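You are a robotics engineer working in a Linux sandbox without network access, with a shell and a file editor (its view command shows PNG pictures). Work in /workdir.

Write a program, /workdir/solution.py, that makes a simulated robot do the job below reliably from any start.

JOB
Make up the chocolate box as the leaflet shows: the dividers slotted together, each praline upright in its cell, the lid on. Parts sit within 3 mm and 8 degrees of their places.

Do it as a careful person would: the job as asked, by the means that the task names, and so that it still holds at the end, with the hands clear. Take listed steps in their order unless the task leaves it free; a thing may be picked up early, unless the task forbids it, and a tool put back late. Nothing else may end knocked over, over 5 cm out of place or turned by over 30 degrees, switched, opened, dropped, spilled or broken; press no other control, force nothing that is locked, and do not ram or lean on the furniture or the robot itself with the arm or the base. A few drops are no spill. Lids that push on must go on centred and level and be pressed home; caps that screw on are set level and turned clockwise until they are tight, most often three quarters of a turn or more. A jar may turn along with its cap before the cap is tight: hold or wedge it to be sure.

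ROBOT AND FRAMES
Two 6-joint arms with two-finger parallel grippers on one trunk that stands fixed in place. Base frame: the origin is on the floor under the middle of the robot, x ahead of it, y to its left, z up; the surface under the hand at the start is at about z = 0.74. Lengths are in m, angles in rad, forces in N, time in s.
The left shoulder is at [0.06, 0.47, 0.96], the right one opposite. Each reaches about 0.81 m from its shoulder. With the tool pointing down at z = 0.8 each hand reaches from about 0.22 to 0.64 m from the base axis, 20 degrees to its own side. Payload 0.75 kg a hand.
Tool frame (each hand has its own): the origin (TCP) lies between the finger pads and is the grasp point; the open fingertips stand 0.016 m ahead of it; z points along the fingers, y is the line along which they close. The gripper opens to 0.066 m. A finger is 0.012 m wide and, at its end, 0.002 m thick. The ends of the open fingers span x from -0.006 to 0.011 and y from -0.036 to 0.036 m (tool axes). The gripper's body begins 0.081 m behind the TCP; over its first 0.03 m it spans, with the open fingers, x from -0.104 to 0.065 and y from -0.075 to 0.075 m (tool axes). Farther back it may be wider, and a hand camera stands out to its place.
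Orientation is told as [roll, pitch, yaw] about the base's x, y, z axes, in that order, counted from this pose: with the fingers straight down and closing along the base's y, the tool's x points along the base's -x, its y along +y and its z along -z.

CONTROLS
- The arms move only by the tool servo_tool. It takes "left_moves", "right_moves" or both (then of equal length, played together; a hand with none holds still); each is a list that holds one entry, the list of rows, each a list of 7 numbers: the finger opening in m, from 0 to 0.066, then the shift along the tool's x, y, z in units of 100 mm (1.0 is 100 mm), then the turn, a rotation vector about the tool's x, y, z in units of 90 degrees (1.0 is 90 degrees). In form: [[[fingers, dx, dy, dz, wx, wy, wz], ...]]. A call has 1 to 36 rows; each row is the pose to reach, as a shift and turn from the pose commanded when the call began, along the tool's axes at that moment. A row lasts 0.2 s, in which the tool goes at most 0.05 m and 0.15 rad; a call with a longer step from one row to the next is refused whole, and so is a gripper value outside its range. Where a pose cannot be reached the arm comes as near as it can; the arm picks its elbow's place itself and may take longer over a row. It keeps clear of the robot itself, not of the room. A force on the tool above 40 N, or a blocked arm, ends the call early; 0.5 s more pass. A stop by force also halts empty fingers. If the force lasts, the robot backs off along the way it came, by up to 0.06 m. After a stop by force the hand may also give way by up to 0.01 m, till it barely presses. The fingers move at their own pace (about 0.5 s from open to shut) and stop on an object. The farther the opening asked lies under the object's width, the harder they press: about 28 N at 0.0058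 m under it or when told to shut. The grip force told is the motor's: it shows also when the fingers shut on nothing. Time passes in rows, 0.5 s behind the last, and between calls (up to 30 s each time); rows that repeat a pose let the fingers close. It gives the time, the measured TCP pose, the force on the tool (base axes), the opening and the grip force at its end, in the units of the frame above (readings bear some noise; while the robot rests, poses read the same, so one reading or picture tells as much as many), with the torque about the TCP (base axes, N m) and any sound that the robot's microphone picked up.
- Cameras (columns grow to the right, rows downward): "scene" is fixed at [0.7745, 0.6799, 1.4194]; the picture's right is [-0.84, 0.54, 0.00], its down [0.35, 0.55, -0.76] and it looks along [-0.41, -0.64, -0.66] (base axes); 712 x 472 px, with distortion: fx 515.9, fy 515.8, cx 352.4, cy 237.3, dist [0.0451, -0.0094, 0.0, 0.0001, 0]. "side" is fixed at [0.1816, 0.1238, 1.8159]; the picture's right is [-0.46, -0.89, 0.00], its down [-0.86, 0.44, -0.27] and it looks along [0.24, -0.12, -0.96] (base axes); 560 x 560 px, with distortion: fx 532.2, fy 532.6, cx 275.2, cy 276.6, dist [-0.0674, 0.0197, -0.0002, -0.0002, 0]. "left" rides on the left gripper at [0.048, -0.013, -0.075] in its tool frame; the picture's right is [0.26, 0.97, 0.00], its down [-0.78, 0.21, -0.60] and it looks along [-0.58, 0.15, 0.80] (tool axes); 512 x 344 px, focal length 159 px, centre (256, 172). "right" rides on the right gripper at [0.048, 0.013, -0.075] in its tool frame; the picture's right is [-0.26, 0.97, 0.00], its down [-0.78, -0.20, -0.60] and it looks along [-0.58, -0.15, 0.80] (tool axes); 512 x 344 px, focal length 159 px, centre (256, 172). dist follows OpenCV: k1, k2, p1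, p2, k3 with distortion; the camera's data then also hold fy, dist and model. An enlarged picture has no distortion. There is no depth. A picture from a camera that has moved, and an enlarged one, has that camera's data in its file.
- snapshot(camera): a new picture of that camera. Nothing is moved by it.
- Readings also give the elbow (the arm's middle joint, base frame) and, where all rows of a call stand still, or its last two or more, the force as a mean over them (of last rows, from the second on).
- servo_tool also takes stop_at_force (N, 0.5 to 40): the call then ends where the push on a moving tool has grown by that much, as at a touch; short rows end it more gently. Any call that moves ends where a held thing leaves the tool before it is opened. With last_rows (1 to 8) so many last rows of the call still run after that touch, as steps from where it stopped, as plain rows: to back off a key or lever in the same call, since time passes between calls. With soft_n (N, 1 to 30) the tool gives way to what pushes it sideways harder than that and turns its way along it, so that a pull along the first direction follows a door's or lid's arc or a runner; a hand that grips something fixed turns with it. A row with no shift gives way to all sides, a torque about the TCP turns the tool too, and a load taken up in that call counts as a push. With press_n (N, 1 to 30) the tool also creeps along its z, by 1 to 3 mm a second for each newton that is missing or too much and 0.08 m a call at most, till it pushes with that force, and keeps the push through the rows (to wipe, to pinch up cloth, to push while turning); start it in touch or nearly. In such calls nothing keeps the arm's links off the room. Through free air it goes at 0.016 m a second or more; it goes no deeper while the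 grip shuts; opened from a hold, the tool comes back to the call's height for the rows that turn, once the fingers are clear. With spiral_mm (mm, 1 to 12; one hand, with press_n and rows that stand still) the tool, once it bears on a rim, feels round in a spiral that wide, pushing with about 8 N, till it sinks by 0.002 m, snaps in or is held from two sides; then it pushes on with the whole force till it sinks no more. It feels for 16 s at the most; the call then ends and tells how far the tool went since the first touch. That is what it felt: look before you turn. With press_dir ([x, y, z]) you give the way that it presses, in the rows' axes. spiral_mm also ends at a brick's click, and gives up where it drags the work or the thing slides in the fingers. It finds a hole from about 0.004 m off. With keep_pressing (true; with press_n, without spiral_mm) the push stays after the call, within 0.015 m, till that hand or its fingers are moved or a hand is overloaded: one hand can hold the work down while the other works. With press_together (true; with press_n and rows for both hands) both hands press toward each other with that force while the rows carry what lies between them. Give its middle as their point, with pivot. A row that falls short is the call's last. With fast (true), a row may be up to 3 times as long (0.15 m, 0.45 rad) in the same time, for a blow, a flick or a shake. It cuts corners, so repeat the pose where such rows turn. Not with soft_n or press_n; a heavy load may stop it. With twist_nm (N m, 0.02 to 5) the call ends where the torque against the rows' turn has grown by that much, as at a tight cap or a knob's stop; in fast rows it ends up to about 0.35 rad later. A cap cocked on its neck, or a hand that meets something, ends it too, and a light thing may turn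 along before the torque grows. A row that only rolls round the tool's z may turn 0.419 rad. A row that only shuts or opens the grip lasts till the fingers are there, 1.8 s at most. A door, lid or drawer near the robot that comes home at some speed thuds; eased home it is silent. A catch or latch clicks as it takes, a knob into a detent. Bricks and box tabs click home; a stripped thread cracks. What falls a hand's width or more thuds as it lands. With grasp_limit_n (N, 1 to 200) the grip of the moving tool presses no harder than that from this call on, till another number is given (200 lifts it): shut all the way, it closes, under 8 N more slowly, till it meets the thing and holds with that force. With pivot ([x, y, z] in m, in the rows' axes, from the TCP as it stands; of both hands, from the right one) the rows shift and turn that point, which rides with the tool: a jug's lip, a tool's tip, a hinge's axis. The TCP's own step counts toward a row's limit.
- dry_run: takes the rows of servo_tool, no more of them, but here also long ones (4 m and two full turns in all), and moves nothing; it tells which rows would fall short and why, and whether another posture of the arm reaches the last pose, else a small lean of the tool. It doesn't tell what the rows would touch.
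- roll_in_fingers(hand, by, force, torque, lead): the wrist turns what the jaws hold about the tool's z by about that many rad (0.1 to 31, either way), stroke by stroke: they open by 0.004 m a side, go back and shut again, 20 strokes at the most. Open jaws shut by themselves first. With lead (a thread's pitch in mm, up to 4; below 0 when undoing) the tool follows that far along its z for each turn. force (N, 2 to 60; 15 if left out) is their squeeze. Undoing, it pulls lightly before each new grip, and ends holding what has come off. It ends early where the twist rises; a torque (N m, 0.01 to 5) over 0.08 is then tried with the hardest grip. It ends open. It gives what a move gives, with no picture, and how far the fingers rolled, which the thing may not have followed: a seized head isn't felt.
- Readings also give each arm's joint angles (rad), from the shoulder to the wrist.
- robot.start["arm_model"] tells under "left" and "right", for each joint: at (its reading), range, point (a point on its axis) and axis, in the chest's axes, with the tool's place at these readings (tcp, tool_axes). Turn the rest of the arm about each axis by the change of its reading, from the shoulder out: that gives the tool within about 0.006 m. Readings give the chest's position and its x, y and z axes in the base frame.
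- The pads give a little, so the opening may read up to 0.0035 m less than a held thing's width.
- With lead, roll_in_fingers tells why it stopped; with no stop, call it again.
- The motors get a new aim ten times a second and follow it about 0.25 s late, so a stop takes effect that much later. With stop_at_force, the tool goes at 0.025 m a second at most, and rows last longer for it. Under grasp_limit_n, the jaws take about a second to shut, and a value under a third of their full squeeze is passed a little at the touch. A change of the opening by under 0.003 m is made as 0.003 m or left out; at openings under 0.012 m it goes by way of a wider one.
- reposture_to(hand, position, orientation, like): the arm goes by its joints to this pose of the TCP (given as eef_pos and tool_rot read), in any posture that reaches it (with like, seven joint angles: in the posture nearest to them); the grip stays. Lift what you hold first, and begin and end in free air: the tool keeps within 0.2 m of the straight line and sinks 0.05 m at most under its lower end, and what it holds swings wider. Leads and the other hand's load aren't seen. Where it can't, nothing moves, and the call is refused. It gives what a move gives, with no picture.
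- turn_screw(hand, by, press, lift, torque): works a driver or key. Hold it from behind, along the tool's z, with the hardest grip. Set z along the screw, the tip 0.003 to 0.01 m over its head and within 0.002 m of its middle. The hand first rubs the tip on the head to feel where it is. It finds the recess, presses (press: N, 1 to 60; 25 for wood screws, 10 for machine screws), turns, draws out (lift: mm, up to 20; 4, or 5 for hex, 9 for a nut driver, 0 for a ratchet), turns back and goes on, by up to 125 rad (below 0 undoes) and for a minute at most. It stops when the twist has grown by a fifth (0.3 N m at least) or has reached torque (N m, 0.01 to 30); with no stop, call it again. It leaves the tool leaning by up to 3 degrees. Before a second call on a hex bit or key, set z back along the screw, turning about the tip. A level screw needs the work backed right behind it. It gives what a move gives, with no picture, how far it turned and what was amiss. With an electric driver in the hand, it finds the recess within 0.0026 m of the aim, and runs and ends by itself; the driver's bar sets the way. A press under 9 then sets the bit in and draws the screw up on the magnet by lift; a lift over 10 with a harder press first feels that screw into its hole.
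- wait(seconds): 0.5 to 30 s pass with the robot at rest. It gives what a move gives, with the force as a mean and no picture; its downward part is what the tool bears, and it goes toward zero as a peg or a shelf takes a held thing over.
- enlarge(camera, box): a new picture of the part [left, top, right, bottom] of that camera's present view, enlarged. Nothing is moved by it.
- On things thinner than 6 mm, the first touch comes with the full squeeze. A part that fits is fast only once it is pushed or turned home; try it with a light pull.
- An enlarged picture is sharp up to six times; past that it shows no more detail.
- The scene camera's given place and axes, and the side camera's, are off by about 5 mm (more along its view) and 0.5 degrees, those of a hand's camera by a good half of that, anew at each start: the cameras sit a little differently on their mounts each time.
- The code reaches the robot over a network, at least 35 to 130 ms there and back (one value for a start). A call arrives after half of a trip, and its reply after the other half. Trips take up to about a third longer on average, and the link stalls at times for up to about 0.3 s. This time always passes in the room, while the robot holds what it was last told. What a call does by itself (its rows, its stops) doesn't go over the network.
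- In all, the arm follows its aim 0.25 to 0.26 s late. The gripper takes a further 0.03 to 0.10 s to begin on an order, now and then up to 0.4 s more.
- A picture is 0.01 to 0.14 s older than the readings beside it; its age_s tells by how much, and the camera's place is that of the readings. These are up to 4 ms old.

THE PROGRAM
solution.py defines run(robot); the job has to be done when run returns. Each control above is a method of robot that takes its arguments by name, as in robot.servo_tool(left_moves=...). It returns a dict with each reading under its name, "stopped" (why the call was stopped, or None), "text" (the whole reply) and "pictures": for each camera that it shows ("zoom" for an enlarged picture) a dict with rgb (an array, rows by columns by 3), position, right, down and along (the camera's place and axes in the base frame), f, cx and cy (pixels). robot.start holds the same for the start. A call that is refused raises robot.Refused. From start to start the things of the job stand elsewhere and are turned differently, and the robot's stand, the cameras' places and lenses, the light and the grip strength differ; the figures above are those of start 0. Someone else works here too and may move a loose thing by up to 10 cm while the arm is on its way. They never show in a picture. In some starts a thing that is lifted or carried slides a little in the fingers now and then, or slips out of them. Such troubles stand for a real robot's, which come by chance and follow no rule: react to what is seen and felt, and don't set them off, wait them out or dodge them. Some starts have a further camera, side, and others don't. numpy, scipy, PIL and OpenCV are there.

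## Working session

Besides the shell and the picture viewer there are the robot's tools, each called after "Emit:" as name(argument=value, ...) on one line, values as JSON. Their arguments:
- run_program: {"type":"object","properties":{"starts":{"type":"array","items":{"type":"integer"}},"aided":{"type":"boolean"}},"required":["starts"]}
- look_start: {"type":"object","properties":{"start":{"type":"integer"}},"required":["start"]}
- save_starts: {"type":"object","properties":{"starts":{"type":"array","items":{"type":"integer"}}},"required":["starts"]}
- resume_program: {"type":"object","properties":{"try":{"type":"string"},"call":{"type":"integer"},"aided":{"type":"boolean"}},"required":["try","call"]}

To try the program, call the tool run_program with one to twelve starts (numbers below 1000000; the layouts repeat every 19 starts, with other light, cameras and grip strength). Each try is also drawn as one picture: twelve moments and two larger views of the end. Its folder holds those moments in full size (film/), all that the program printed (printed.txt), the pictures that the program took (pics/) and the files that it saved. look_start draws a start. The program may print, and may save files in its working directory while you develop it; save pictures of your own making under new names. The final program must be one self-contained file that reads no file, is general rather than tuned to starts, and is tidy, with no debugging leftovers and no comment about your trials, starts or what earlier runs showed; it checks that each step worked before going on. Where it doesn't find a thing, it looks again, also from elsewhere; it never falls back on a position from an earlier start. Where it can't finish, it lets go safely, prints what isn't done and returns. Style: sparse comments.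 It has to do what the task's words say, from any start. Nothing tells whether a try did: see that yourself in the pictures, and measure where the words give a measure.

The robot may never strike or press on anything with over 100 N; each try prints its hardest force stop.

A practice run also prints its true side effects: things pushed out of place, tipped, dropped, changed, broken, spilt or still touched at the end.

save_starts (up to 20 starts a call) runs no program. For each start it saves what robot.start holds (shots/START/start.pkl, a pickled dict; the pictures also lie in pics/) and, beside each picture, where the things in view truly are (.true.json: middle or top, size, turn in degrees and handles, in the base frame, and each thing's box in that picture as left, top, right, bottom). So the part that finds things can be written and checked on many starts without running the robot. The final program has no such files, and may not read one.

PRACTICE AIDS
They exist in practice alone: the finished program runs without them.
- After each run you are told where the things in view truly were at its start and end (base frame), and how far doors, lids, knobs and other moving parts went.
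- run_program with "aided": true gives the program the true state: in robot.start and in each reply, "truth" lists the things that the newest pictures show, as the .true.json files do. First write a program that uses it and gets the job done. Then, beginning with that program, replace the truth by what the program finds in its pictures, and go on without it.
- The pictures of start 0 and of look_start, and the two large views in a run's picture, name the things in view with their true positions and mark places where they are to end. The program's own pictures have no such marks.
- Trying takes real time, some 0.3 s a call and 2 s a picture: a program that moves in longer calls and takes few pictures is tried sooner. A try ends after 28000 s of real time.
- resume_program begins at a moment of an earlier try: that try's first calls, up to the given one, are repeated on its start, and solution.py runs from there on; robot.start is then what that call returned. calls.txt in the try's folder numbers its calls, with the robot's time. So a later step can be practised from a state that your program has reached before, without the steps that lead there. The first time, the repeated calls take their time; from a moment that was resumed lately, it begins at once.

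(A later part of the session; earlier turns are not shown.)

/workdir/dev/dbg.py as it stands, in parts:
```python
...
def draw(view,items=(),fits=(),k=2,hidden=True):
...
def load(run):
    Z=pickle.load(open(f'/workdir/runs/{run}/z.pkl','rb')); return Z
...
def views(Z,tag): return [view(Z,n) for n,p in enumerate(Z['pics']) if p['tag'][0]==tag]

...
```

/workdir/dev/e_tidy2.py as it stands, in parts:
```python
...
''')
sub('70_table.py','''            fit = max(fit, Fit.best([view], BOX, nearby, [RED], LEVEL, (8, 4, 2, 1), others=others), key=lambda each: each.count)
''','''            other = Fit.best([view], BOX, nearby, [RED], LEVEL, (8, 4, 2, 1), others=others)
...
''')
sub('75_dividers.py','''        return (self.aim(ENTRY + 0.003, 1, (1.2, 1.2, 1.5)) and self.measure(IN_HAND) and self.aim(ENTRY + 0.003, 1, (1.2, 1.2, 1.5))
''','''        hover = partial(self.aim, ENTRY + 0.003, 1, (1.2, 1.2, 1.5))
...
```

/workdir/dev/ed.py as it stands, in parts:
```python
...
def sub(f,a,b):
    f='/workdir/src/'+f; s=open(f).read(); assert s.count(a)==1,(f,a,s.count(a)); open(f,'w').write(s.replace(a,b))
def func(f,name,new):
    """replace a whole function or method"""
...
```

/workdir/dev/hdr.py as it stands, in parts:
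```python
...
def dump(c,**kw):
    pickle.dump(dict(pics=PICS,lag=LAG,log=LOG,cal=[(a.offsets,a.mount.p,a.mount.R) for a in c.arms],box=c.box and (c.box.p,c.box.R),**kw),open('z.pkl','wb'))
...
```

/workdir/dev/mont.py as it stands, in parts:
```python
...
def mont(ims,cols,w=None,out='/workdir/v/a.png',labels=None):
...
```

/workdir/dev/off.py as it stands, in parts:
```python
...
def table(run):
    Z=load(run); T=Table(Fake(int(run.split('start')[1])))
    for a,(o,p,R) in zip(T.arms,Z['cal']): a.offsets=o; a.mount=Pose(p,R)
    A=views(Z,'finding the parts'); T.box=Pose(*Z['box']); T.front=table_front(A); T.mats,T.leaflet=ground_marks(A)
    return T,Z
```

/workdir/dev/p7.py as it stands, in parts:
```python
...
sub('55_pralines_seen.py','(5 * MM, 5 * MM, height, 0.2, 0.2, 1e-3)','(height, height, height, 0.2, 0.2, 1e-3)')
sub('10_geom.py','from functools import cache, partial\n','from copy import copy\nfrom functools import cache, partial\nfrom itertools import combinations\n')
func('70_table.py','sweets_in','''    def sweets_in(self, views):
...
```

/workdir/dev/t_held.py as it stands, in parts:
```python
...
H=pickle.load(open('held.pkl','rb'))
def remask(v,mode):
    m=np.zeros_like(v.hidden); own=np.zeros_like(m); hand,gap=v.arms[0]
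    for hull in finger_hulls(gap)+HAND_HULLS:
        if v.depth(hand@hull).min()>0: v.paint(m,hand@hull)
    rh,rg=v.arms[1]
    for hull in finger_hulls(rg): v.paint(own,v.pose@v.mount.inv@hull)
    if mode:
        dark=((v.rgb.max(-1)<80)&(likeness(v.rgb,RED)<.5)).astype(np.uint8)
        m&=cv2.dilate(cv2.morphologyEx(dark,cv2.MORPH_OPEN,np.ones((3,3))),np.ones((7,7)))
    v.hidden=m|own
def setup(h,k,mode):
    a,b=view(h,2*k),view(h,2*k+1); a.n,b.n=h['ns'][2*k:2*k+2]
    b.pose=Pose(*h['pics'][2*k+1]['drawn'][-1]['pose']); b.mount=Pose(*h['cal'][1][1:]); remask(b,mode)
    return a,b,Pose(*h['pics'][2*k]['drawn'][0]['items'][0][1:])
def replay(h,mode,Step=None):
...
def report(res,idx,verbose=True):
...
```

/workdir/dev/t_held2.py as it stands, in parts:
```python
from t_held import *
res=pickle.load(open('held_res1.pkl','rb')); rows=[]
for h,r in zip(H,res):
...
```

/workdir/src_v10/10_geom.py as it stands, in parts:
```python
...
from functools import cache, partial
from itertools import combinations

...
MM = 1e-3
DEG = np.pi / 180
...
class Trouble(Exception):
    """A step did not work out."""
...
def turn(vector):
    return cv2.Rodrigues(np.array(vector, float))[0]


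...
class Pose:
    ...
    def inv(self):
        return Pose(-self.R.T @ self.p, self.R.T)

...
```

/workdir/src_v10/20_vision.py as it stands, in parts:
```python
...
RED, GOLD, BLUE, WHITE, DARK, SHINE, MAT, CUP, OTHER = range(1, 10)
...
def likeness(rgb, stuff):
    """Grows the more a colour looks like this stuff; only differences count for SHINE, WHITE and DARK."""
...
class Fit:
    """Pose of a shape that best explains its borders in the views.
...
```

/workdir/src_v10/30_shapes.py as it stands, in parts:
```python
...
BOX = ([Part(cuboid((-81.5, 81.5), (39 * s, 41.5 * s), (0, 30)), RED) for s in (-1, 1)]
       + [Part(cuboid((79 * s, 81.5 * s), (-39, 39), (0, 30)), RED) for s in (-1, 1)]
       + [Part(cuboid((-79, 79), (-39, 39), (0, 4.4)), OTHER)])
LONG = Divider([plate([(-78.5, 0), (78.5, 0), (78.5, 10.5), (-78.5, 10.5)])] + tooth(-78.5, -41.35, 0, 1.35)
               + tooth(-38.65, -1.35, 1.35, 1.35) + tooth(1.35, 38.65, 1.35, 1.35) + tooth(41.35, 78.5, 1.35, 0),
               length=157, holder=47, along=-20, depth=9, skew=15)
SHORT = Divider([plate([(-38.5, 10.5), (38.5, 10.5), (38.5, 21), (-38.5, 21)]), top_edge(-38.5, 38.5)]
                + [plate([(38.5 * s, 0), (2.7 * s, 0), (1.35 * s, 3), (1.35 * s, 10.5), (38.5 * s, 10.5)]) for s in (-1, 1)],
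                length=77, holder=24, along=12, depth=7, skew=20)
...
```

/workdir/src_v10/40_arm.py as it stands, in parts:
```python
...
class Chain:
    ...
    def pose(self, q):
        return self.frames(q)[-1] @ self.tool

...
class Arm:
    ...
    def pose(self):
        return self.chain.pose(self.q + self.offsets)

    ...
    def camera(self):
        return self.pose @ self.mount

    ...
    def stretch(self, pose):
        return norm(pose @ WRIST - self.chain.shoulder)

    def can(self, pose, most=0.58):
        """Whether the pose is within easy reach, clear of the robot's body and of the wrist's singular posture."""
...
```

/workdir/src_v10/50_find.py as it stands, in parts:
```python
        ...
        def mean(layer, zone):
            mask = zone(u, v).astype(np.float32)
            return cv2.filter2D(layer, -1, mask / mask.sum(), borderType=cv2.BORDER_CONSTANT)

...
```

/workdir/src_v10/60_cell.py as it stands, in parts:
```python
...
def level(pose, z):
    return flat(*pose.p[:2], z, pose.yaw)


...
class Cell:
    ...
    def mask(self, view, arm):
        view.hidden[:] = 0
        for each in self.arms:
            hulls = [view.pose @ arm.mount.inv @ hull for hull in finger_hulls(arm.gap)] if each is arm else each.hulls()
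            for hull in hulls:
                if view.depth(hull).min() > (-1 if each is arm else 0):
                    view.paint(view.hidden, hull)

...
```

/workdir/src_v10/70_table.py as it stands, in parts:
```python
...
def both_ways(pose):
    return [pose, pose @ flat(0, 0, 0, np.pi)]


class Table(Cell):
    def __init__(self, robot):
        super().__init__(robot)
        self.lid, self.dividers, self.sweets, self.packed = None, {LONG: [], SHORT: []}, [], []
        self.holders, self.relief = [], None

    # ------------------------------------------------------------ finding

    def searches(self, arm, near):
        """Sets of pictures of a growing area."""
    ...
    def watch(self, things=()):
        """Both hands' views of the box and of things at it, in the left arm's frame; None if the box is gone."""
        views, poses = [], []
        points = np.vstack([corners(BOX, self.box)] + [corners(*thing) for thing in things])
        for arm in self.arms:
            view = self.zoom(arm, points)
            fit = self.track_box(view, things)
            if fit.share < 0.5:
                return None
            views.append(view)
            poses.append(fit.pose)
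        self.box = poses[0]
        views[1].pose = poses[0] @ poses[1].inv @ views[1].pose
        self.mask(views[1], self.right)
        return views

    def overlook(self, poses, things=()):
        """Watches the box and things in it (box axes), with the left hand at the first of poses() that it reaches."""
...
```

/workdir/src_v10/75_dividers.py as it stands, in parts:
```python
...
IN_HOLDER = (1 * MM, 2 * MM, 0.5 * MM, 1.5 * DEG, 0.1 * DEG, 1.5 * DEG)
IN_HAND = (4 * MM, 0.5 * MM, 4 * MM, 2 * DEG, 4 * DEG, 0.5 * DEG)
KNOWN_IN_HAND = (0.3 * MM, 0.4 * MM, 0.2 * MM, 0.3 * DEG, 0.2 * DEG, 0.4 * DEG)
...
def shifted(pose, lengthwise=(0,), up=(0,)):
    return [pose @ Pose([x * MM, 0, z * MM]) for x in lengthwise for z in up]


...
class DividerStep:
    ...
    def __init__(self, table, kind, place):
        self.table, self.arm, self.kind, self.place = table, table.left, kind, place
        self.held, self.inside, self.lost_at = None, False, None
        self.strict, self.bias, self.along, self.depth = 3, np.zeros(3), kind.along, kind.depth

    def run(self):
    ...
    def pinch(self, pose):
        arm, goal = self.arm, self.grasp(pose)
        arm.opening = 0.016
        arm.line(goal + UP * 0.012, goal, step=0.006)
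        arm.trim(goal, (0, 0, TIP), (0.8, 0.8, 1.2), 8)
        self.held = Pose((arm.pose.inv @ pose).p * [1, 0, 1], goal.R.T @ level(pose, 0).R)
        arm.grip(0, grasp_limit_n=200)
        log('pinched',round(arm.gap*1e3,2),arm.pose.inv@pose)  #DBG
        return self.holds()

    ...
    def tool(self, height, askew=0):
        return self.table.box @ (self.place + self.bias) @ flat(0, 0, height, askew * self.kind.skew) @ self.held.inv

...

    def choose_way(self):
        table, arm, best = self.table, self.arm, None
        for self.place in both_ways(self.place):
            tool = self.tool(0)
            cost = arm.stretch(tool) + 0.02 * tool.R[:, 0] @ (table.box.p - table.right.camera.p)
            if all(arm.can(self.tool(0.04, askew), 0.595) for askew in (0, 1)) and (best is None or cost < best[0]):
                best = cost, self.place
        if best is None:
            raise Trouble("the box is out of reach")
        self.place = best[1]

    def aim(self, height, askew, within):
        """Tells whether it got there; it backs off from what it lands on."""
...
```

```bash
cd /workdir/dev && cat > e_mask.py <<'EOF'
from ed import *
sub('70_table.py','''        self.mask(views[1], self.right)
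        return views
''','''        self.mask(views[1], self.right)
        views[1].hidden &= hand_coloured(views[1].rgb)
        return views
''')
sub('70_table.py','''class Table(Cell):
''','''def hand_coloured(rgb):
    dark = ((rgb.max(-1) < 90) & (likeness(rgb, RED) < 0.5)).astype(np.uint8)
    return cv2.dilate(cv2.morphologyEx(dark, cv2.MORPH_OPEN, np.ones((3, 3))), np.ones((7, 7)))


class Table(Cell):
''')
func('75_dividers.py','choose_way','''
    def choose_way(self):
        """Which way round and askew it enters: within reach, and with its face toward the watching camera."""
        arm, sight, options = self.arm, self.table.right.camera.p - self.table.box @ self.place.p, []
        for self.place, self.skew in product(both_ways(self.place), (self.kind.skew, -self.kind.skew)):
            if all(arm.can(self.tool(0.04, askew), 0.595) for askew in (0, 1)):
                tool, face_on = self.tool(0), abs(self.tool(0, 1).R[:, 1] @ sight)
                options.append((arm.stretch(tool) - 0.02 * (tool.R[:, 0] @ sight + face_on), self.place, self.skew))
        if not options:
            raise Trouble("the box is out of reach")
        _, self.place, self.skew = min(options, key=lambda option: option[0])
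''')
sub('75_dividers.py','askew * self.kind.skew) @ self.held.inv','askew * self.skew) @ self.held.inv')
sub('75_dividers.py','''        self.strict, self.bias, self.along, self.depth = 3, np.zeros(3), kind.along, kind.depth
''','''        self.strict, self.bias, self.along, self.depth, self.skew = 3, np.zeros(3), kind.along, kind.depth, kind.skew
''')
sub('10_geom.py','from itertools import combinations','from itertools import combinations, product')
EOF
python3 e_mask.py; sed -i 's/^        dark=.*$/        pass/; s/^        m&=cv2.dilate.*$/        pass/; s/^    v.hidden=m|own$/    v.hidden=(m|own)\&(hand_coloured(v.rgb) if mode else 1)/' t_held.py; OMP_NUM_THREADS=1 OPENBLAS_NUM_THREADS=1 python3 t_held.py 1
```

```text
mode 1
short 201 dz mean [-0.12 -0.35 -0.36] sd [0.99 0.86 0.88] n(<-2.5) [2 6 6] n(>2.5) [0 1 0] sd z2-z1 0.68 sd x2-x1 0.25 y 0.02 0.87 rot sd [0.78 0.85 0.26]
   5 032_start110 divider 1 29.5 [28.06 25.83 25.93] x [12.69 13.04] pitch [-3.59 -4.08] floor says 29.9 6.6
   6 032_start110 divider 2 30.0 [32.04 32.7  32.27] x [12.55 12.58] pitch [ 1.12 -0.32] floor says 39.9 15.0
   18 032_start113 divider 2 29.9 [28.55 27.28 27.35] x [13.03 13.39] pitch [-0.89 -0.06] floor says 29.1 4.1
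   45 033_start120 divider 1 30.0 [31.45 29.84 29.73] x [14.06 14.24] pitch [0.48 0.01] floor says 39.7 13.0
   77 034_start120 divider 1 29.7 [30.59 29.02 28.75] x [14.8 14.7] pitch [0.7  0.39] floor says 30.8 4.1
   114 035_start129 divider 2 31.1 [25.01 27.26 27.31] x [12.25 12.23] pitch [1.16 0.03] floor says 30.6 7.5
   121 035_start131 divider 1 30.2 [28.17 30.93 30.08] x [12.14 12.49] pitch [-1.49 -0.81] floor says 31.8 3.6
   123 035_start131 divider 3 29.8 [28.54 27.15 27.15] x [12.8  12.78] pitch [-0.92 -1.38] floor says 30.3 8.1
   126 035_start132 divider 2 29.2 [27.01 26.57 26.67] x [12.   12.26] pitch [-1.23 -0.62] floor says 28.6 5.5
   154 036_start129 divider 2 29.9 [23.55 25.76 25.76] x [12.32 12.43] pitch [0.83 1.2 ] floor says 29.5 10.3
   179 037_start139 divider 3 29.4 [30.56 28.1  28.09] x [14.29 14.55] pitch [0.44 0.67] floor says 30.5 4.1
   262 042_start191 divider 2 30.0 [31.47 29.75 29.82] x [11.12 10.85] pitch [2.2  2.51] floor says 31.6 3.7
the long 67 dz mean [-0.42 -0.67 -0.44] sd [1.32 1.23 1.15] n(<-2.5) [3 2 2] n(>2.5) [0 0 0] sd z2-z1 0.53 sd x2-x1 1.53 y -0.47 0.72 rot sd [0.43 1.17 0.25]
   60 034_start116 g divider 28.2 [25.5  25.47 25.51] x [-19.88 -19.59] pitch [0.44 0.44] floor says 27.2 -1.0
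   160 037_start135 g divider 28.2 [24.5  25.23 25.22] x [-19.86 -19.89] pitch [0.55 0.06] floor says 27.1 -0.6
   196 037_start144 g divider 28.4 [29.01 27.3  28.2 ] x [-16.51 -17.49] pitch [0.31 0.52] floor says 29.8 -1.2
```

```bash
cd /workdir/dev && cat > t_held3.py <<'EOF'
from t_held import *
ims=[]
res=pickle.load(open('held_res1.pkl','rb'))
print([(i,H[i]['run'],r[:,0]) for i,r in enumerate(res) if abs(r[1,0]-r[0,0])>1.2 or abs(r[2,0]-r[1,0])>1.2])
print([(i,H[i]['run'],H[i]['name'][-9:],r[:2,3:].round(1).tolist()) for i,r in enumerate(res) if abs(r[1,3:]).max()>2.5])
for s in sys.argv[1:]:
    i,k=map(int,s.split(':')); h=H[i]; fits=[]
    class S(DividerStep):
        def fit(self,*a):
            f=super().fit(*a); fits.append(f); print(i,self.arm.pose.inv@f.pose,round(f.share,2),f.count,[(m[0].n,len(m[1])) for m in f.marks]); return f
    r=replay(h,1,S); f=[f for f in fits if f.views[0].n==h['ns'][2*k]]
    f=min(f,key=lambda f:abs((f.views[0].arms[0][0].inv@f.pose).p[2]*1e3-r[k,2]))
    ims+=[draw(v,[(SHORT if 'short' in h['name'] else LONG,f.pose)],[f]) for v in f.views]
if ims: mont(ims,2,w=900)
EOF
python3 t_held3.py 5:1 154:1 123:1
```

```text
[(52, '033_start122', array([-18.8 , -28.26, -27.95])), (76, '034_start120', array([-18.36, -17.5 , -18.7 ])), (144, '036_start122', array([-19.78, -27.85, -27.54])), (242, '040_start157', array([10.63, 10.39, 12.68]))]
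[(4, '032_start110', 'g divider', [[0.2, 2.4, 0.0], [0.6, 2.5, 0.1]]), (5, '032_start110', 'divider 1', [[-0.1, -3.6, 0.7], [-0.4, -4.1, 1.0]]), (20, '032_start114', 'g divider', [[1.1, 5.9, -0.3], [1.3, 5.7, -0.3]]), (28, '033_start116', 'g divider', [[1.3, 4.8, -0.3], [1.3, 4.9, -0.5]]), (38, '033_start118', 'divider 2', [[-1.5, -3.8, -0.4], [-0.5, -2.8, -0.3]]), (57, '034_start115', 'divider 1', [[-5.5, -1.8, 0.9], [-4.5, -2.1, 0.7]]), (70, '034_start118', 'divider 2', [[-1.4, -3.8, -0.5], [-1.1, -2.6, -0.3]]), (114, '035_start129', 'divider 2', [[-6.4, 1.2, 0.3], [-5.8, 0.0, -0.2]]), (120, '035_start131', 'g divider', [[1.6, 3.2, 0.4], [2.3, 3.0, 0.6]]), (154, '036_start129', 'divider 2', [[-4.6, 0.8, 0.1], [-6.6, 1.2, -0.2]]), (156, '036_start132', 'g divider', [[0.1, 3.4, -0.1], [0.2, 3.1, -0.2]]), (220, '040_start150', 'g divider', [[1.0, 3.1, -0.0], [1.0, 3.1, -0.0]]), (222, '040_start150', 'divider 2', [[0.3, 1.7, -0.3], [0.2, 2.8, -0.4]]), (262, '042_start191', 'divider 2', [[1.3, 2.2, -0.1], [0.2, 2.5, -0.2]])]
5 <[12.5 -0.3 28.1] [ -0.7 176.   -0.8]> 0.57 125 [(97, 29), (97, 52), (98, 29), (98, 43)]
5 <[12.7 -0.6 28.1] [ -1.1 176.4  -0.1]> 0.57 124 [(97, 30), (97, 52), (98, 30), (98, 41)]
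5 <[12.5 -0.3 28.1] [ -0.7 176.   -0.8]> 0.57 125 [(97, 29), (97, 52), (98, 29), (98, 43)]
5 <[12.7 -0.6 28.1] [ -1.1 176.4  -0.1]> 0.57 124 [(97, 30), (97, 52), (98, 30), (98, 41)]
5 <[13.  -0.9 25.7] [ -1.5 175.7  -0.6]> 0.56 118 [(99, 30), (99, 53), (100, 27), (100, 31)]
5 <[13.  -0.9 25.8] [ -1.6 175.9  -0.6]> 0.57 119 [(99, 30), (99, 54), (100, 28), (100, 32)]
5 <[13.5 -0.8 26.5] [ -1.3 177.3  -0.7]> 0.59 125 [(99, 31), (99, 51), (100, 29), (100, 33)]
5 <[13.5 -0.8 26.5] [ -1.3 177.5  -0.6]> 0.59 125 [(99, 31), (99, 51), (100, 29), (100, 33)]
5 <[12.9 -0.8 25.9] [ -1.6 175.9  -0.6]> 0.48 89 [(101, 33), (101, 48), (102, 15), (102, 29)]
5 <[12.8 -0.8 25.9] [ -1.5 175.9  -0.6]> 0.49 90 [(101, 33), (101, 48), (102, 15), (102, 29)]
154 <[12.3 -0.4 24.2] [   0.3 -179.3    6.3]> 0.62 103 [(107, 30), (107, 60), (108, 15), (108, 40)]
154 <[12.3 -0.3 23.6] [   0.2 -179.     7.2]> 0.7 97 [(107, 28), (107, 34), (108, 13), (108, 35)]
154 <[12.4  1.  24.9] [  -0.2 -178.5   10.4]> 0.78 128 [(109, 31), (109, 59), (110, 21), (110, 31)]
154 <[12.4  1.1 25.8] [  -0.3 -178.5   10.2]> 0.82 140 [(109, 30), (109, 68), (110, 21), (110, 32)]
154 <[12.3  1.2 25.8] [  -0.4 -178.5   10.2]> 0.54 83 [(111, 34), (111, 50), (112, 2), (112, 9)]
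154 <[12.3  1.2 25.8] [  -0.5 -178.5   10.2]> 0.55 83 [(111, 34), (111, 50), (112, 2), (112, 8)]
123 <[12.7  0.9 28.3] [ -1.  178.9   0.7]> 0.73 145 [(117, 35), (117, 51), (118, 31), (118, 38)]
123 <[12.8  1.  28.5] [ -1.1 179.1   0.3]> 0.74 146 [(117, 34), (117, 51), (118, 32), (118, 37)]
123 <[12.8  0.8 27.2] [ -1.  178.7   0.3]> 0.76 155 [(119, 37), (119, 54), (120, 32), (120, 46)]
123 <[12.8  0.8 27.2] [ -1.  178.6   0.3]> 0.77 157 [(119, 38), (119, 56), (120, 32), (120, 45)]
123 <[12.9  0.2 27.2] [ -0.7 178.6   0.1]> 0.45 89 [(121, 40), (121, 45), (122, 31), (122, 48)]
123 <[13.7  0.2 27.2] [ -1.  178.6   0. ]> 0.4 84 [(121, 39), (121, 49), (122, 32), (122, 50)]
```

View /workdir/v/a.png

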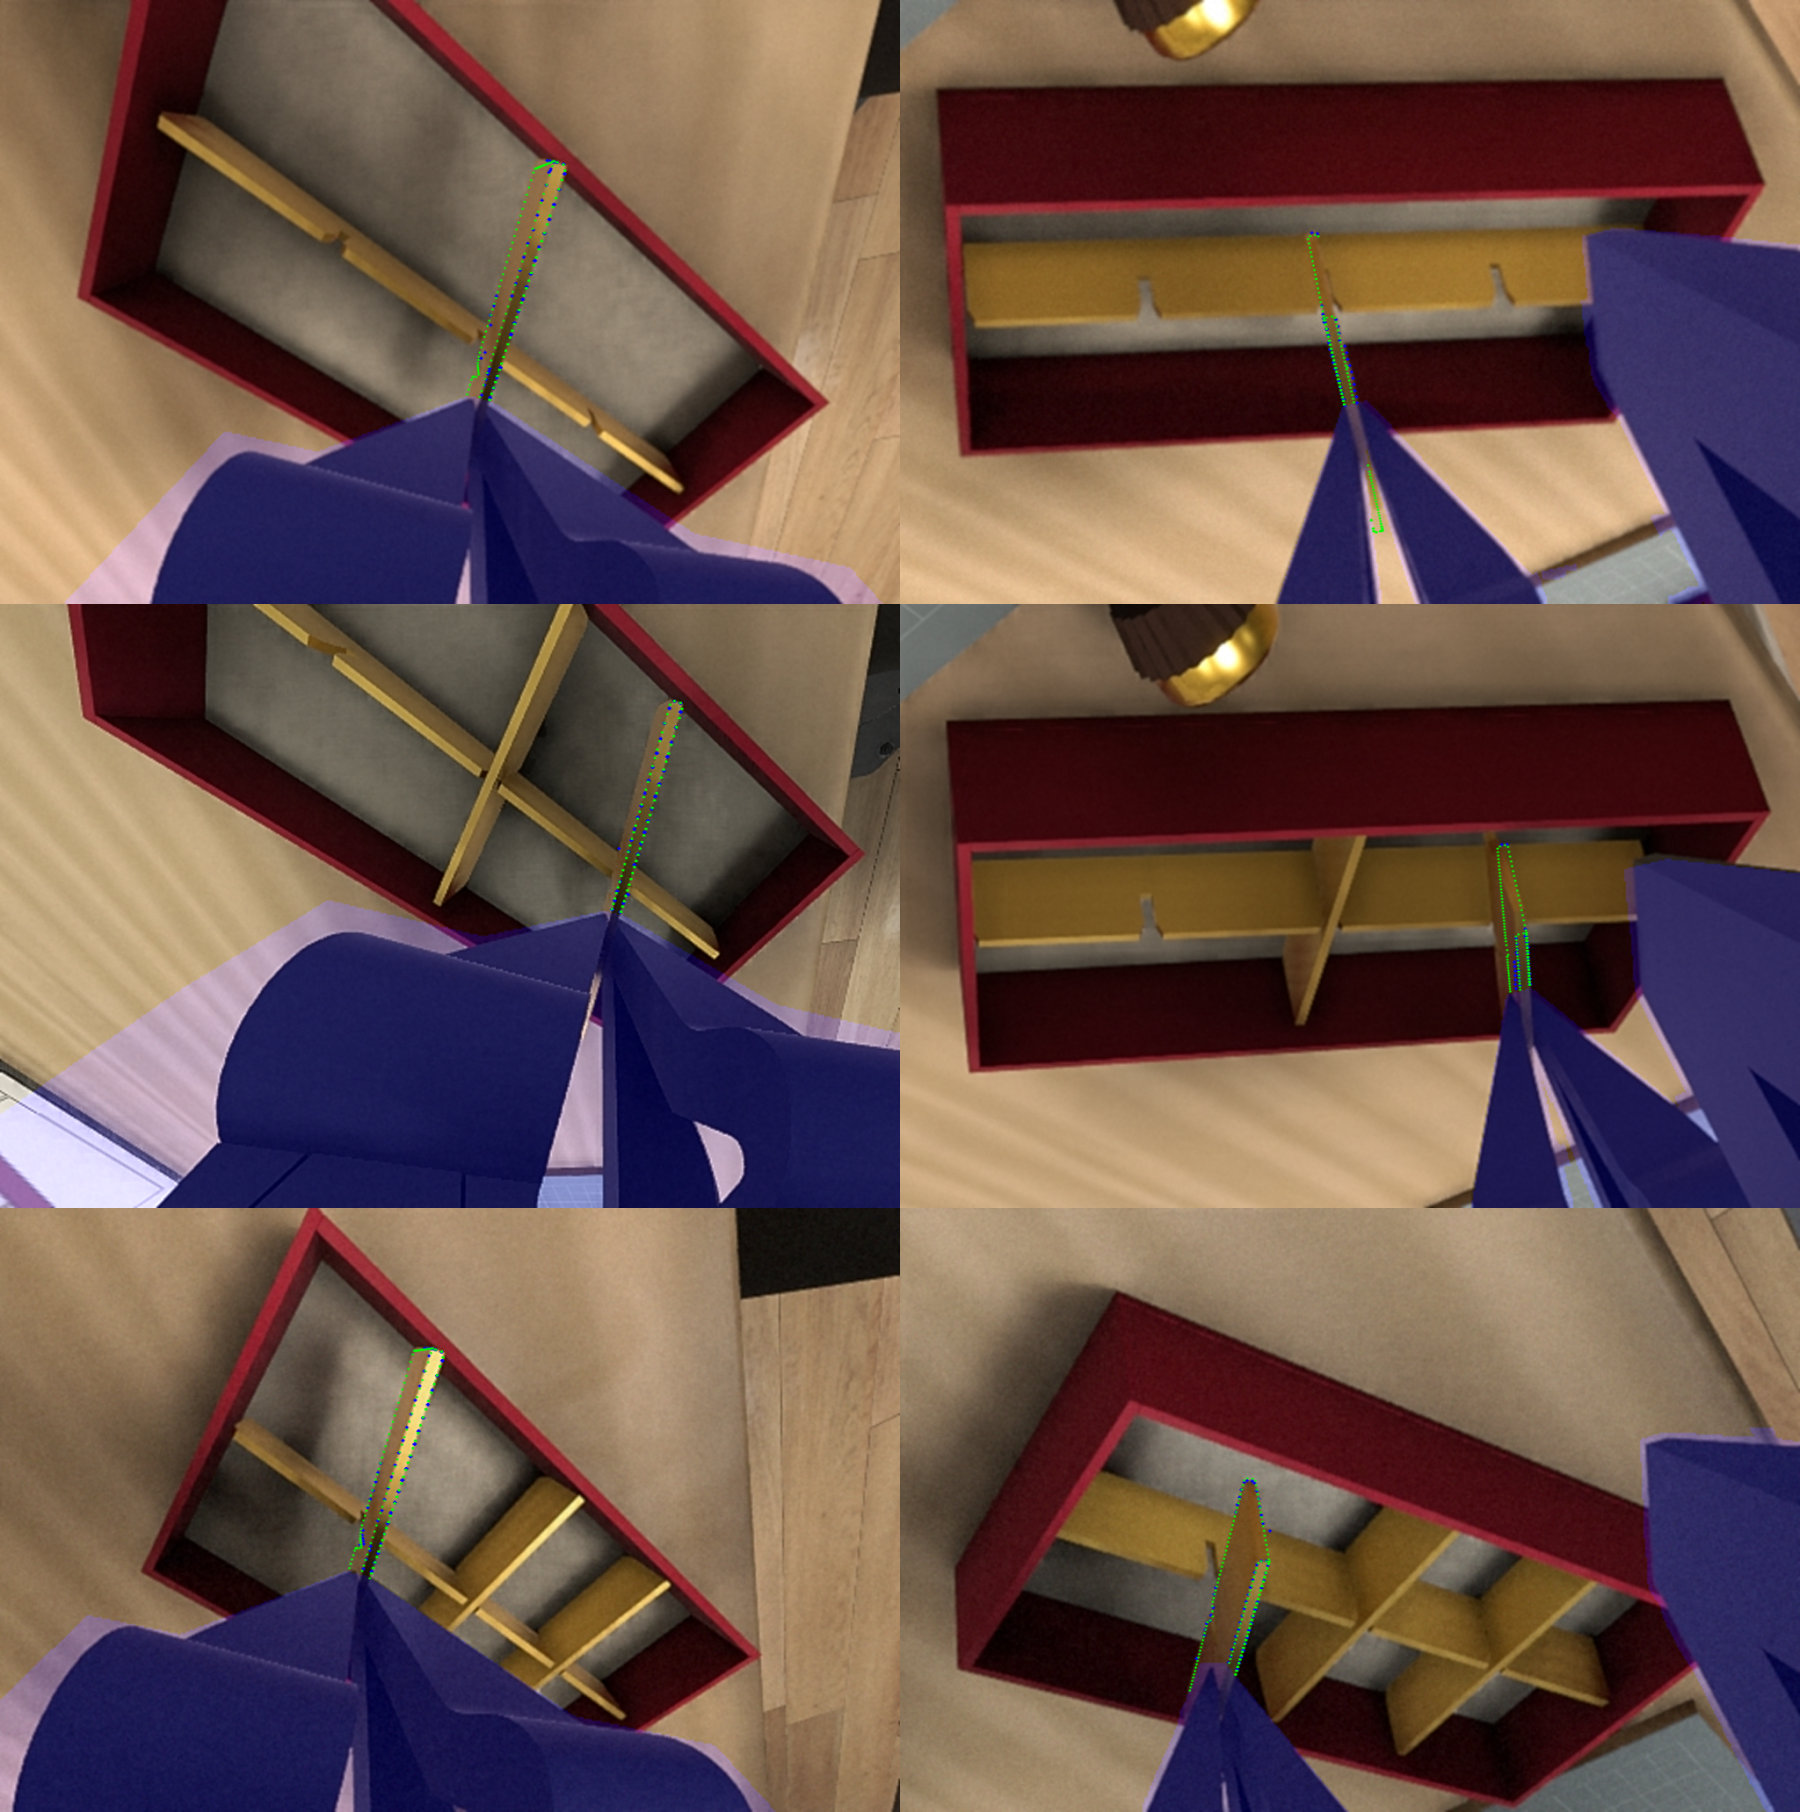

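```bash
cd /workdir/dev && cat > t_held4.py <<'EOF'
from t_held import *
for i in (52,144,76,242): print(H[i]['run'],H[i]['pinch'],H[i]['old'])
idx=list(range(len(H)))
for roll in (0.1,0.25):
    dbg.IN_HAND=(4 * MM, 0.5 * MM, 4 * MM, roll * DEG, 4 * DEG, 0.5 * DEG)
    import t_held; t_held.IN_HAND=dbg.IN_HAND
    with mp.Pool(2) as P: res=P.map(job,[(i,1) for i in idx])
    print('roll',roll); report(res,idx); print([(i,H[i]['run'],r[:,0]) for i,r in enumerate(res) if abs(r[1,0]-r[0,0])>1.2 or abs(r[2,0]-r[1,0])>1.2])
EOF
OMP_NUM_THREADS=1 OPENBLAS_NUM_THREADS=1 python3 t_held4.py
```

```text
033_start122 ([-19.5, -0.4, 28.5], [0.5, 180.0, -3.6]) [[-27.2, 0.4, 30.1], [-28.3, -0.2, 29.7], [-28.0, 0.5, 29.6]]
036_start122 ([-19.3, -0.9, 28.2], [-0.1, -179.9, 2.8]) [[-27.4, 0.3, 28.8], [-27.9, -0.2, 28.4], [-27.5, 0.1, 28.4]]
034_start120 ([-20.8, 0.6, 30.3], [0.6, -179.9, 2.9]) [[-18.4, -0.7, 28.8], [-17.5, -0.4, 28.7], [-18.7, -0.9, 29.0]]
040_start157 ([12.2, -0.6, 30.4], [-0.2, -179.9, -2.2]) [[12.0, -0.8, 30.2], [11.9, -1.1, 29.5], [12.7, 0.7, 30.3]]
roll 0.1
short 201 dz mean [-0.03 -0.29 -0.3 ] sd [0.96 0.88 0.9 ] n(<-2.5) [2 6 5] n(>2.5) [1 1 0] sd z2-z1 0.63 sd x2-x1 0.25 y -0.08 0.86 rot sd [0.05 0.87 0.26]
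   5 032_start110 divider 1 29.5 [28.1  25.78 25.91] x [12.7  13.05] pitch [-3.57 -4.04] floor says 29.9 6.6
   6 032_start110 divider 2 30.0 [32.86 32.73 32.44] x [12.55 12.64] pitch [ 1.26 -0.12] floor says 39.9 15.0
   18 032_start113 divider 2 29.9 [28.59 27.3  27.39] x [13.01 13.38] pitch [-0.9 -0.1] floor says 29.1 4.1
   114 035_start129 divider 2 31.1 [25.24 27.5  27.6 ] x [12.32 12.32] pitch [1.39 0.43] floor says 30.6 7.5
   121 035_start131 divider 1 30.2 [28.2  30.93 30.09] x [12.12 12.46] pitch [-1.56 -0.9 ] floor says 31.8 3.6
   123 035_start131 divider 3 29.8 [28.59 27.17 27.17] x [12.83 12.8 ] pitch [-0.81 -1.31] floor says 30.3 8.1
   126 035_start132 divider 2 29.2 [27.02 26.62 26.72] x [12.01 12.27] pitch [-1.28 -0.52] floor says 28.6 5.5
   154 036_start129 divider 2 29.9 [24.26 25.15 25.19] x [12.39 12.41] pitch [0.93 1.45] floor says 29.5 10.3
   179 037_start139 divider 3 29.4 [30.58 28.11 28.1 ] x [14.3  14.56] pitch [0.48 0.69] floor says 30.5 4.1
   201 037_start145 divider 1 29.5 [30.47 28.91 28.78] x [13.27 13.11] pitch [0.77 1.02] floor says 29.3 5.0
the long 67 dz mean [-0.39 -0.63 -0.39] sd [1.32 1.23 1.13] n(<-2.5) [3 2 1] n(>2.5) [0 0 0] sd z2-z1 0.54 sd x2-x1 0.42 y -0.28 0.72 rot sd [0.05 1.13 0.25]
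   60 034_start116 g divider 28.2 [25.34 25.66 25.73] x [-20.44 -19.64] pitch [0.01 0.16] floor says 27.2 -1.0
   160 037_start135 g divider 28.2 [24.64 25.51 25.49] x [-20.01 -19.88] pitch [ 0.24 -0.2 ] floor says 27.1 -0.6
   196 037_start144 g divider 28.4 [29.02 27.21 28.17] x [-16.56 -17.44] pitch [0.27 0.37] floor says 29.8 -1.2
[(76, '034_start120', array([-18.36, -17.51, -18.71])), (176, '037_start139', array([-16.75, -15.54, -15.8 ])), (242, '040_start157', array([10.64, 10.39, 12.68]))]
roll 0.25
short 201 dz mean [-0.06 -0.31 -0.32] sd [0.94 0.86 0.89] n(<-2.5) [2 6 5] n(>2.5) [0 0 0] sd z2-z1 0.67 sd x2-x1 0.25 y -0.05 0.85 rot sd [0.18 0.83 0.25]
   5 032_start110 divider 1 29.5 [28.1  25.8  25.92] x [12.7  13.05] pitch [-3.57 -4.04] floor says 29.9 6.6
   6 032_start110 divider 2 30.0 [29.2  31.99 32.02] x [12.51 12.54] pitch [ 1.21 -0.42] floor says 39.9 15.0
   18 032_start113 divider 2 29.9 [28.57 27.28 27.35] x [13.01 13.37] pitch [-0.92 -0.11] floor says 29.1 4.1
   45 033_start120 divider 1 30.0 [31.47 29.95 29.69] x [14.06 14.32] pitch [0.5  0.23] floor says 39.7 13.0
   114 035_start129 divider 2 31.1 [25.21 27.5  27.6 ] x [12.33 12.33] pitch [1.42 0.46] floor says 30.6 7.5
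   121 035_start131 divider 1 30.2 [28.19 30.93 30.08] x [12.11 12.47] pitch [-1.55 -0.88] floor says 31.8 3.6
   123 035_start131 divider 3 29.8 [28.57 27.18 27.18] x [12.83 12.79] pitch [-0.82 -1.33] floor says 30.3 8.1
   126 035_start132 divider 2 29.2 [27.01 26.62 26.72] x [11.99 12.29] pitch [-1.27 -0.49] floor says 28.6 5.5
   154 036_start129 divider 2 29.9 [24.25 25.16 25.2 ] x [12.4  12.42] pitch [0.96 1.47] floor says 29.5 10.3
   179 037_start139 divider 3 29.4 [30.57 28.09 28.08] x [14.3  14.54] pitch [0.47 0.64] floor says 30.5 4.1
   201 037_start145 divider 1 29.5 [30.43 28.85 28.78] x [13.24 13.08] pitch [0.68 0.9 ] floor says 29.3 5.0
the long 67 dz mean [-0.4  -0.65 -0.41] sd [1.32 1.22 1.14] n(<-2.5) [3 2 2] n(>2.5) [0 0 0] sd z2-z1 0.53 sd x2-x1 1.06 y -0.37 0.71 rot sd [0.21 1.14 0.25]
   60 034_start116 g divider 28.2 [25.41 25.53 25.59] x [-20.21 -19.61] pitch [0.17 0.34] floor says 27.2 -1.0
   160 037_start135 g divider 28.2 [24.62 25.38 25.37] x [-19.95 -19.9 ] pitch [ 0.34 -0.08] floor says 27.1 -0.6
   196 037_start144 g divider 28.4 [28.99 27.24 28.18] x [-16.51 -17.44] pitch [0.26 0.42] floor says 29.8 -1.2
[(76, '034_start120', array([-18.37, -17.5 , -18.71])), (144, '036_start122', array([-19.77, -27.86, -27.53])), (176, '037_start139', array([-16.75, -15.55, -15.8 ])), (242, '040_start157', array([10.63, 10.39, 12.68]))]
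```

```bash
cd /workdir/dev && cat > e_roll.py <<'EOF'
from ed import *
sub('75_dividers.py','IN_HAND = (4 * MM, 0.5 * MM, 4 * MM, 2 * DEG, 4 * DEG, 0.5 * DEG)','IN_HAND = (4 * MM, 0.5 * MM, 4 * MM, 0.15 * DEG, 4 * DEG, 0.5 * DEG)')
sub('75_dividers.py','''        self.held = Pose((arm.pose.inv @ pose).p * [1, 0, 1], goal.R.T @ level(pose, 0).R)
''','''        x, _, z = goal.R.T @ level(pose, 0).R[:, 0]
        self.held = Pose((arm.pose.inv @ pose).p * [1, 0, 1], turn([0, np.arctan2(-z, x), 0]))
''')
EOF
python3 e_roll.py; cat > t_held5.py <<'EOF'
from t_held import *
def one(i):
    h=H[i]; out=[]
    for k in (0,1):
        a,b,box=setup(h,k,1); hand=a.arms[0][0]; true=np.array(h['old'][1]); 
        p,r=h['pinch']; g=hand@Pose(np.array([true[0],0,true[2]])*MM,np.diag([-1.,1,-1]))
        fs=[Fit([a,b],LONG,q,[SHINE,GOLD],IN_HAND,others=[(BOX,box)]) for q in shifted(g,(-12,-8,-4,0,4,8,12))]
        out.append([((hand.inv@f.pose).p[0]*1e3-true[0],f.share,f.count) for f in fs])
    return out
I=[i for i,h in enumerate(H) if 'long' in h['name']]
with mp.Pool(2) as P: R=np.array(P.map(one,I))
pickle.dump(R,open('held5.pkl','wb'))
for k in (0,1):
    r=R[:,k]; print('converged',(abs(r[:,:,0])<2).mean(0),'share of the right one',np.percentile(r[:,3,1],[0,10,50,90]))
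    wrong=abs(r[:,:,0])>2.5; d=(r[:,3:4,1]-r[:,:,1])[wrong]; print(' share margin',np.percentile(d,[0,1,5,25,50]).round(3),'wrong shares',np.percentile(r[:,:,1][wrong],[10,50,90]))
    s=r[:,:,1]**2*r[:,:,2]; best=s.argmax(1); e=r[np.arange(len(r)),best,0]; print(' best-of error',np.sort(abs(e))[-6:])
EOF
OMP_NUM_THREADS=1 OPENBLAS_NUM_THREADS=1 python3 t_held5.py
```

```text
converged [0.   0.   0.85 1.   0.58 0.03 0.  ] share of the right one [0.67 0.74 0.79 0.83]
 share margin [0.11 0.12 0.13 0.16 0.19] wrong shares [0.54 0.6  0.65]
 best-of error [0.76 0.86 0.95 1.09 1.13 1.22]
converged [0.   0.   0.91 1.   0.85 0.01 0.  ] share of the right one [0.71 0.75 0.81 0.85]
 share margin [0.11 0.13 0.15 0.17 0.2 ] wrong shares [0.55 0.6  0.65]
 best-of error [0.15 0.21 0.22 0.46 0.51 0.97]
```

```bash
cd /workdir; ls; ls src dev | head -150; wc -l src/*; cat build.py
```

```text
build.py
dev
final_v1.py
pics
runs
shots
solution.py
src
src_v1
src_v10
src_v2
src_v3
src_v4
src_v5
src_v6
src_v7
src_v8
src_v9
start0
truth.py
v
dev:
b.py
b1.py
b2.py
b3.py
b4.py
b5.py
b6.py
b7.py
b8.py
base0.py
cal.pkl
chk.py
dbg.py
e1.py
e2.py
e30.py
e31.py
e32.py
e33.py
e34.py
e35.py
e36.py
e37.py
e60.py
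e61.py
e62.py
e63.py
e_lid.py
e_mask.py
e_roll.py
e_run.py
e_tidy.py
e_tidy2.py
ed.py
hdr.py
held.pkl
held5.pkl
held_res0.pkl
held_res1.pkl
kin0.py
l1.py
l2.py
l3.py
lg.sh
m0.py
mk_held.py
mont.py
n1.py
n2.py
n3.py
off.py
p1.py
p2.py
p3.py
p4.py
p5.py
p6.py
p7.py
p8.py
r027.txt
r035.txt
r037.txt
r040.txt
r041.txt
see.py
st.py
st.sh
st2.py
st3.py
sw11.pkl
sw15.pkl
t1.py
t2.py
t3.py
t4.py
t41.py
t5.py
t6.py
t7.py
t8.py
t_dark.py
t_held.py
t_held2.py
t_held3.py
t_held4.py
t_held5.py
t_lid.py
t_n.py
t_s.py
t_s2.py
t_s3.py
tb.py
u1.py
u2.py
u3.py
u4.py
u5.py
u6.py
u7.py
v1.py
v2.py
vis0.py
w1.py
w2.py
w3.py
x1.py
x10.py
x11.py
x12.py
x13.py
x2.py
x20.py
x21.py
x3.py
x4.py
x5.py
x6.py
x7.py
x8.py
x9.py

src:
10_geom.py
20_vision.py
30_shapes.py
40_arm.py
50_find.py
55_pralines_seen.py
60_cell.py
70_table.py
75_dividers.py
80_pralines.py
85_lid.py
90_run.py
    94 src/10_geom.py
   206 src/20_vision.py
    94 src/30_shapes.py
   249 src/40_arm.py
   149 src/50_find.py
    85 src/55_pralines_seen.py
   192 src/60_cell.py
   300 src/70_table.py
   268 src/75_dividers.py
   376 src/80_pralines.py
   174 src/85_lid.py
    69 src/90_run.py
  2256 total
"""build.py [dev|final] [extra files]: joins src/*.py into solution.py; #DBG lines are for development only."""
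import sys,glob
mode=sys.argv[1]; fs=sorted(glob.glob('/workdir/src/*.py'))
txt=[open(f).read() for f in fs]
if mode=='final':
    out=''.join(l for l in ''.join(txt).splitlines(True) if '#DBG' not in l).rstrip()+'\n'
else:
    out=txt[0]+open('/workdir/dev/hdr.py').read()+''.join(txt[1:])+''.join(open(f).read() for f in sys.argv[2:])
open('/workdir/solution.py','w').write(out); compile(out,'s','exec'); print(len(out.splitlines()),'lines')
```

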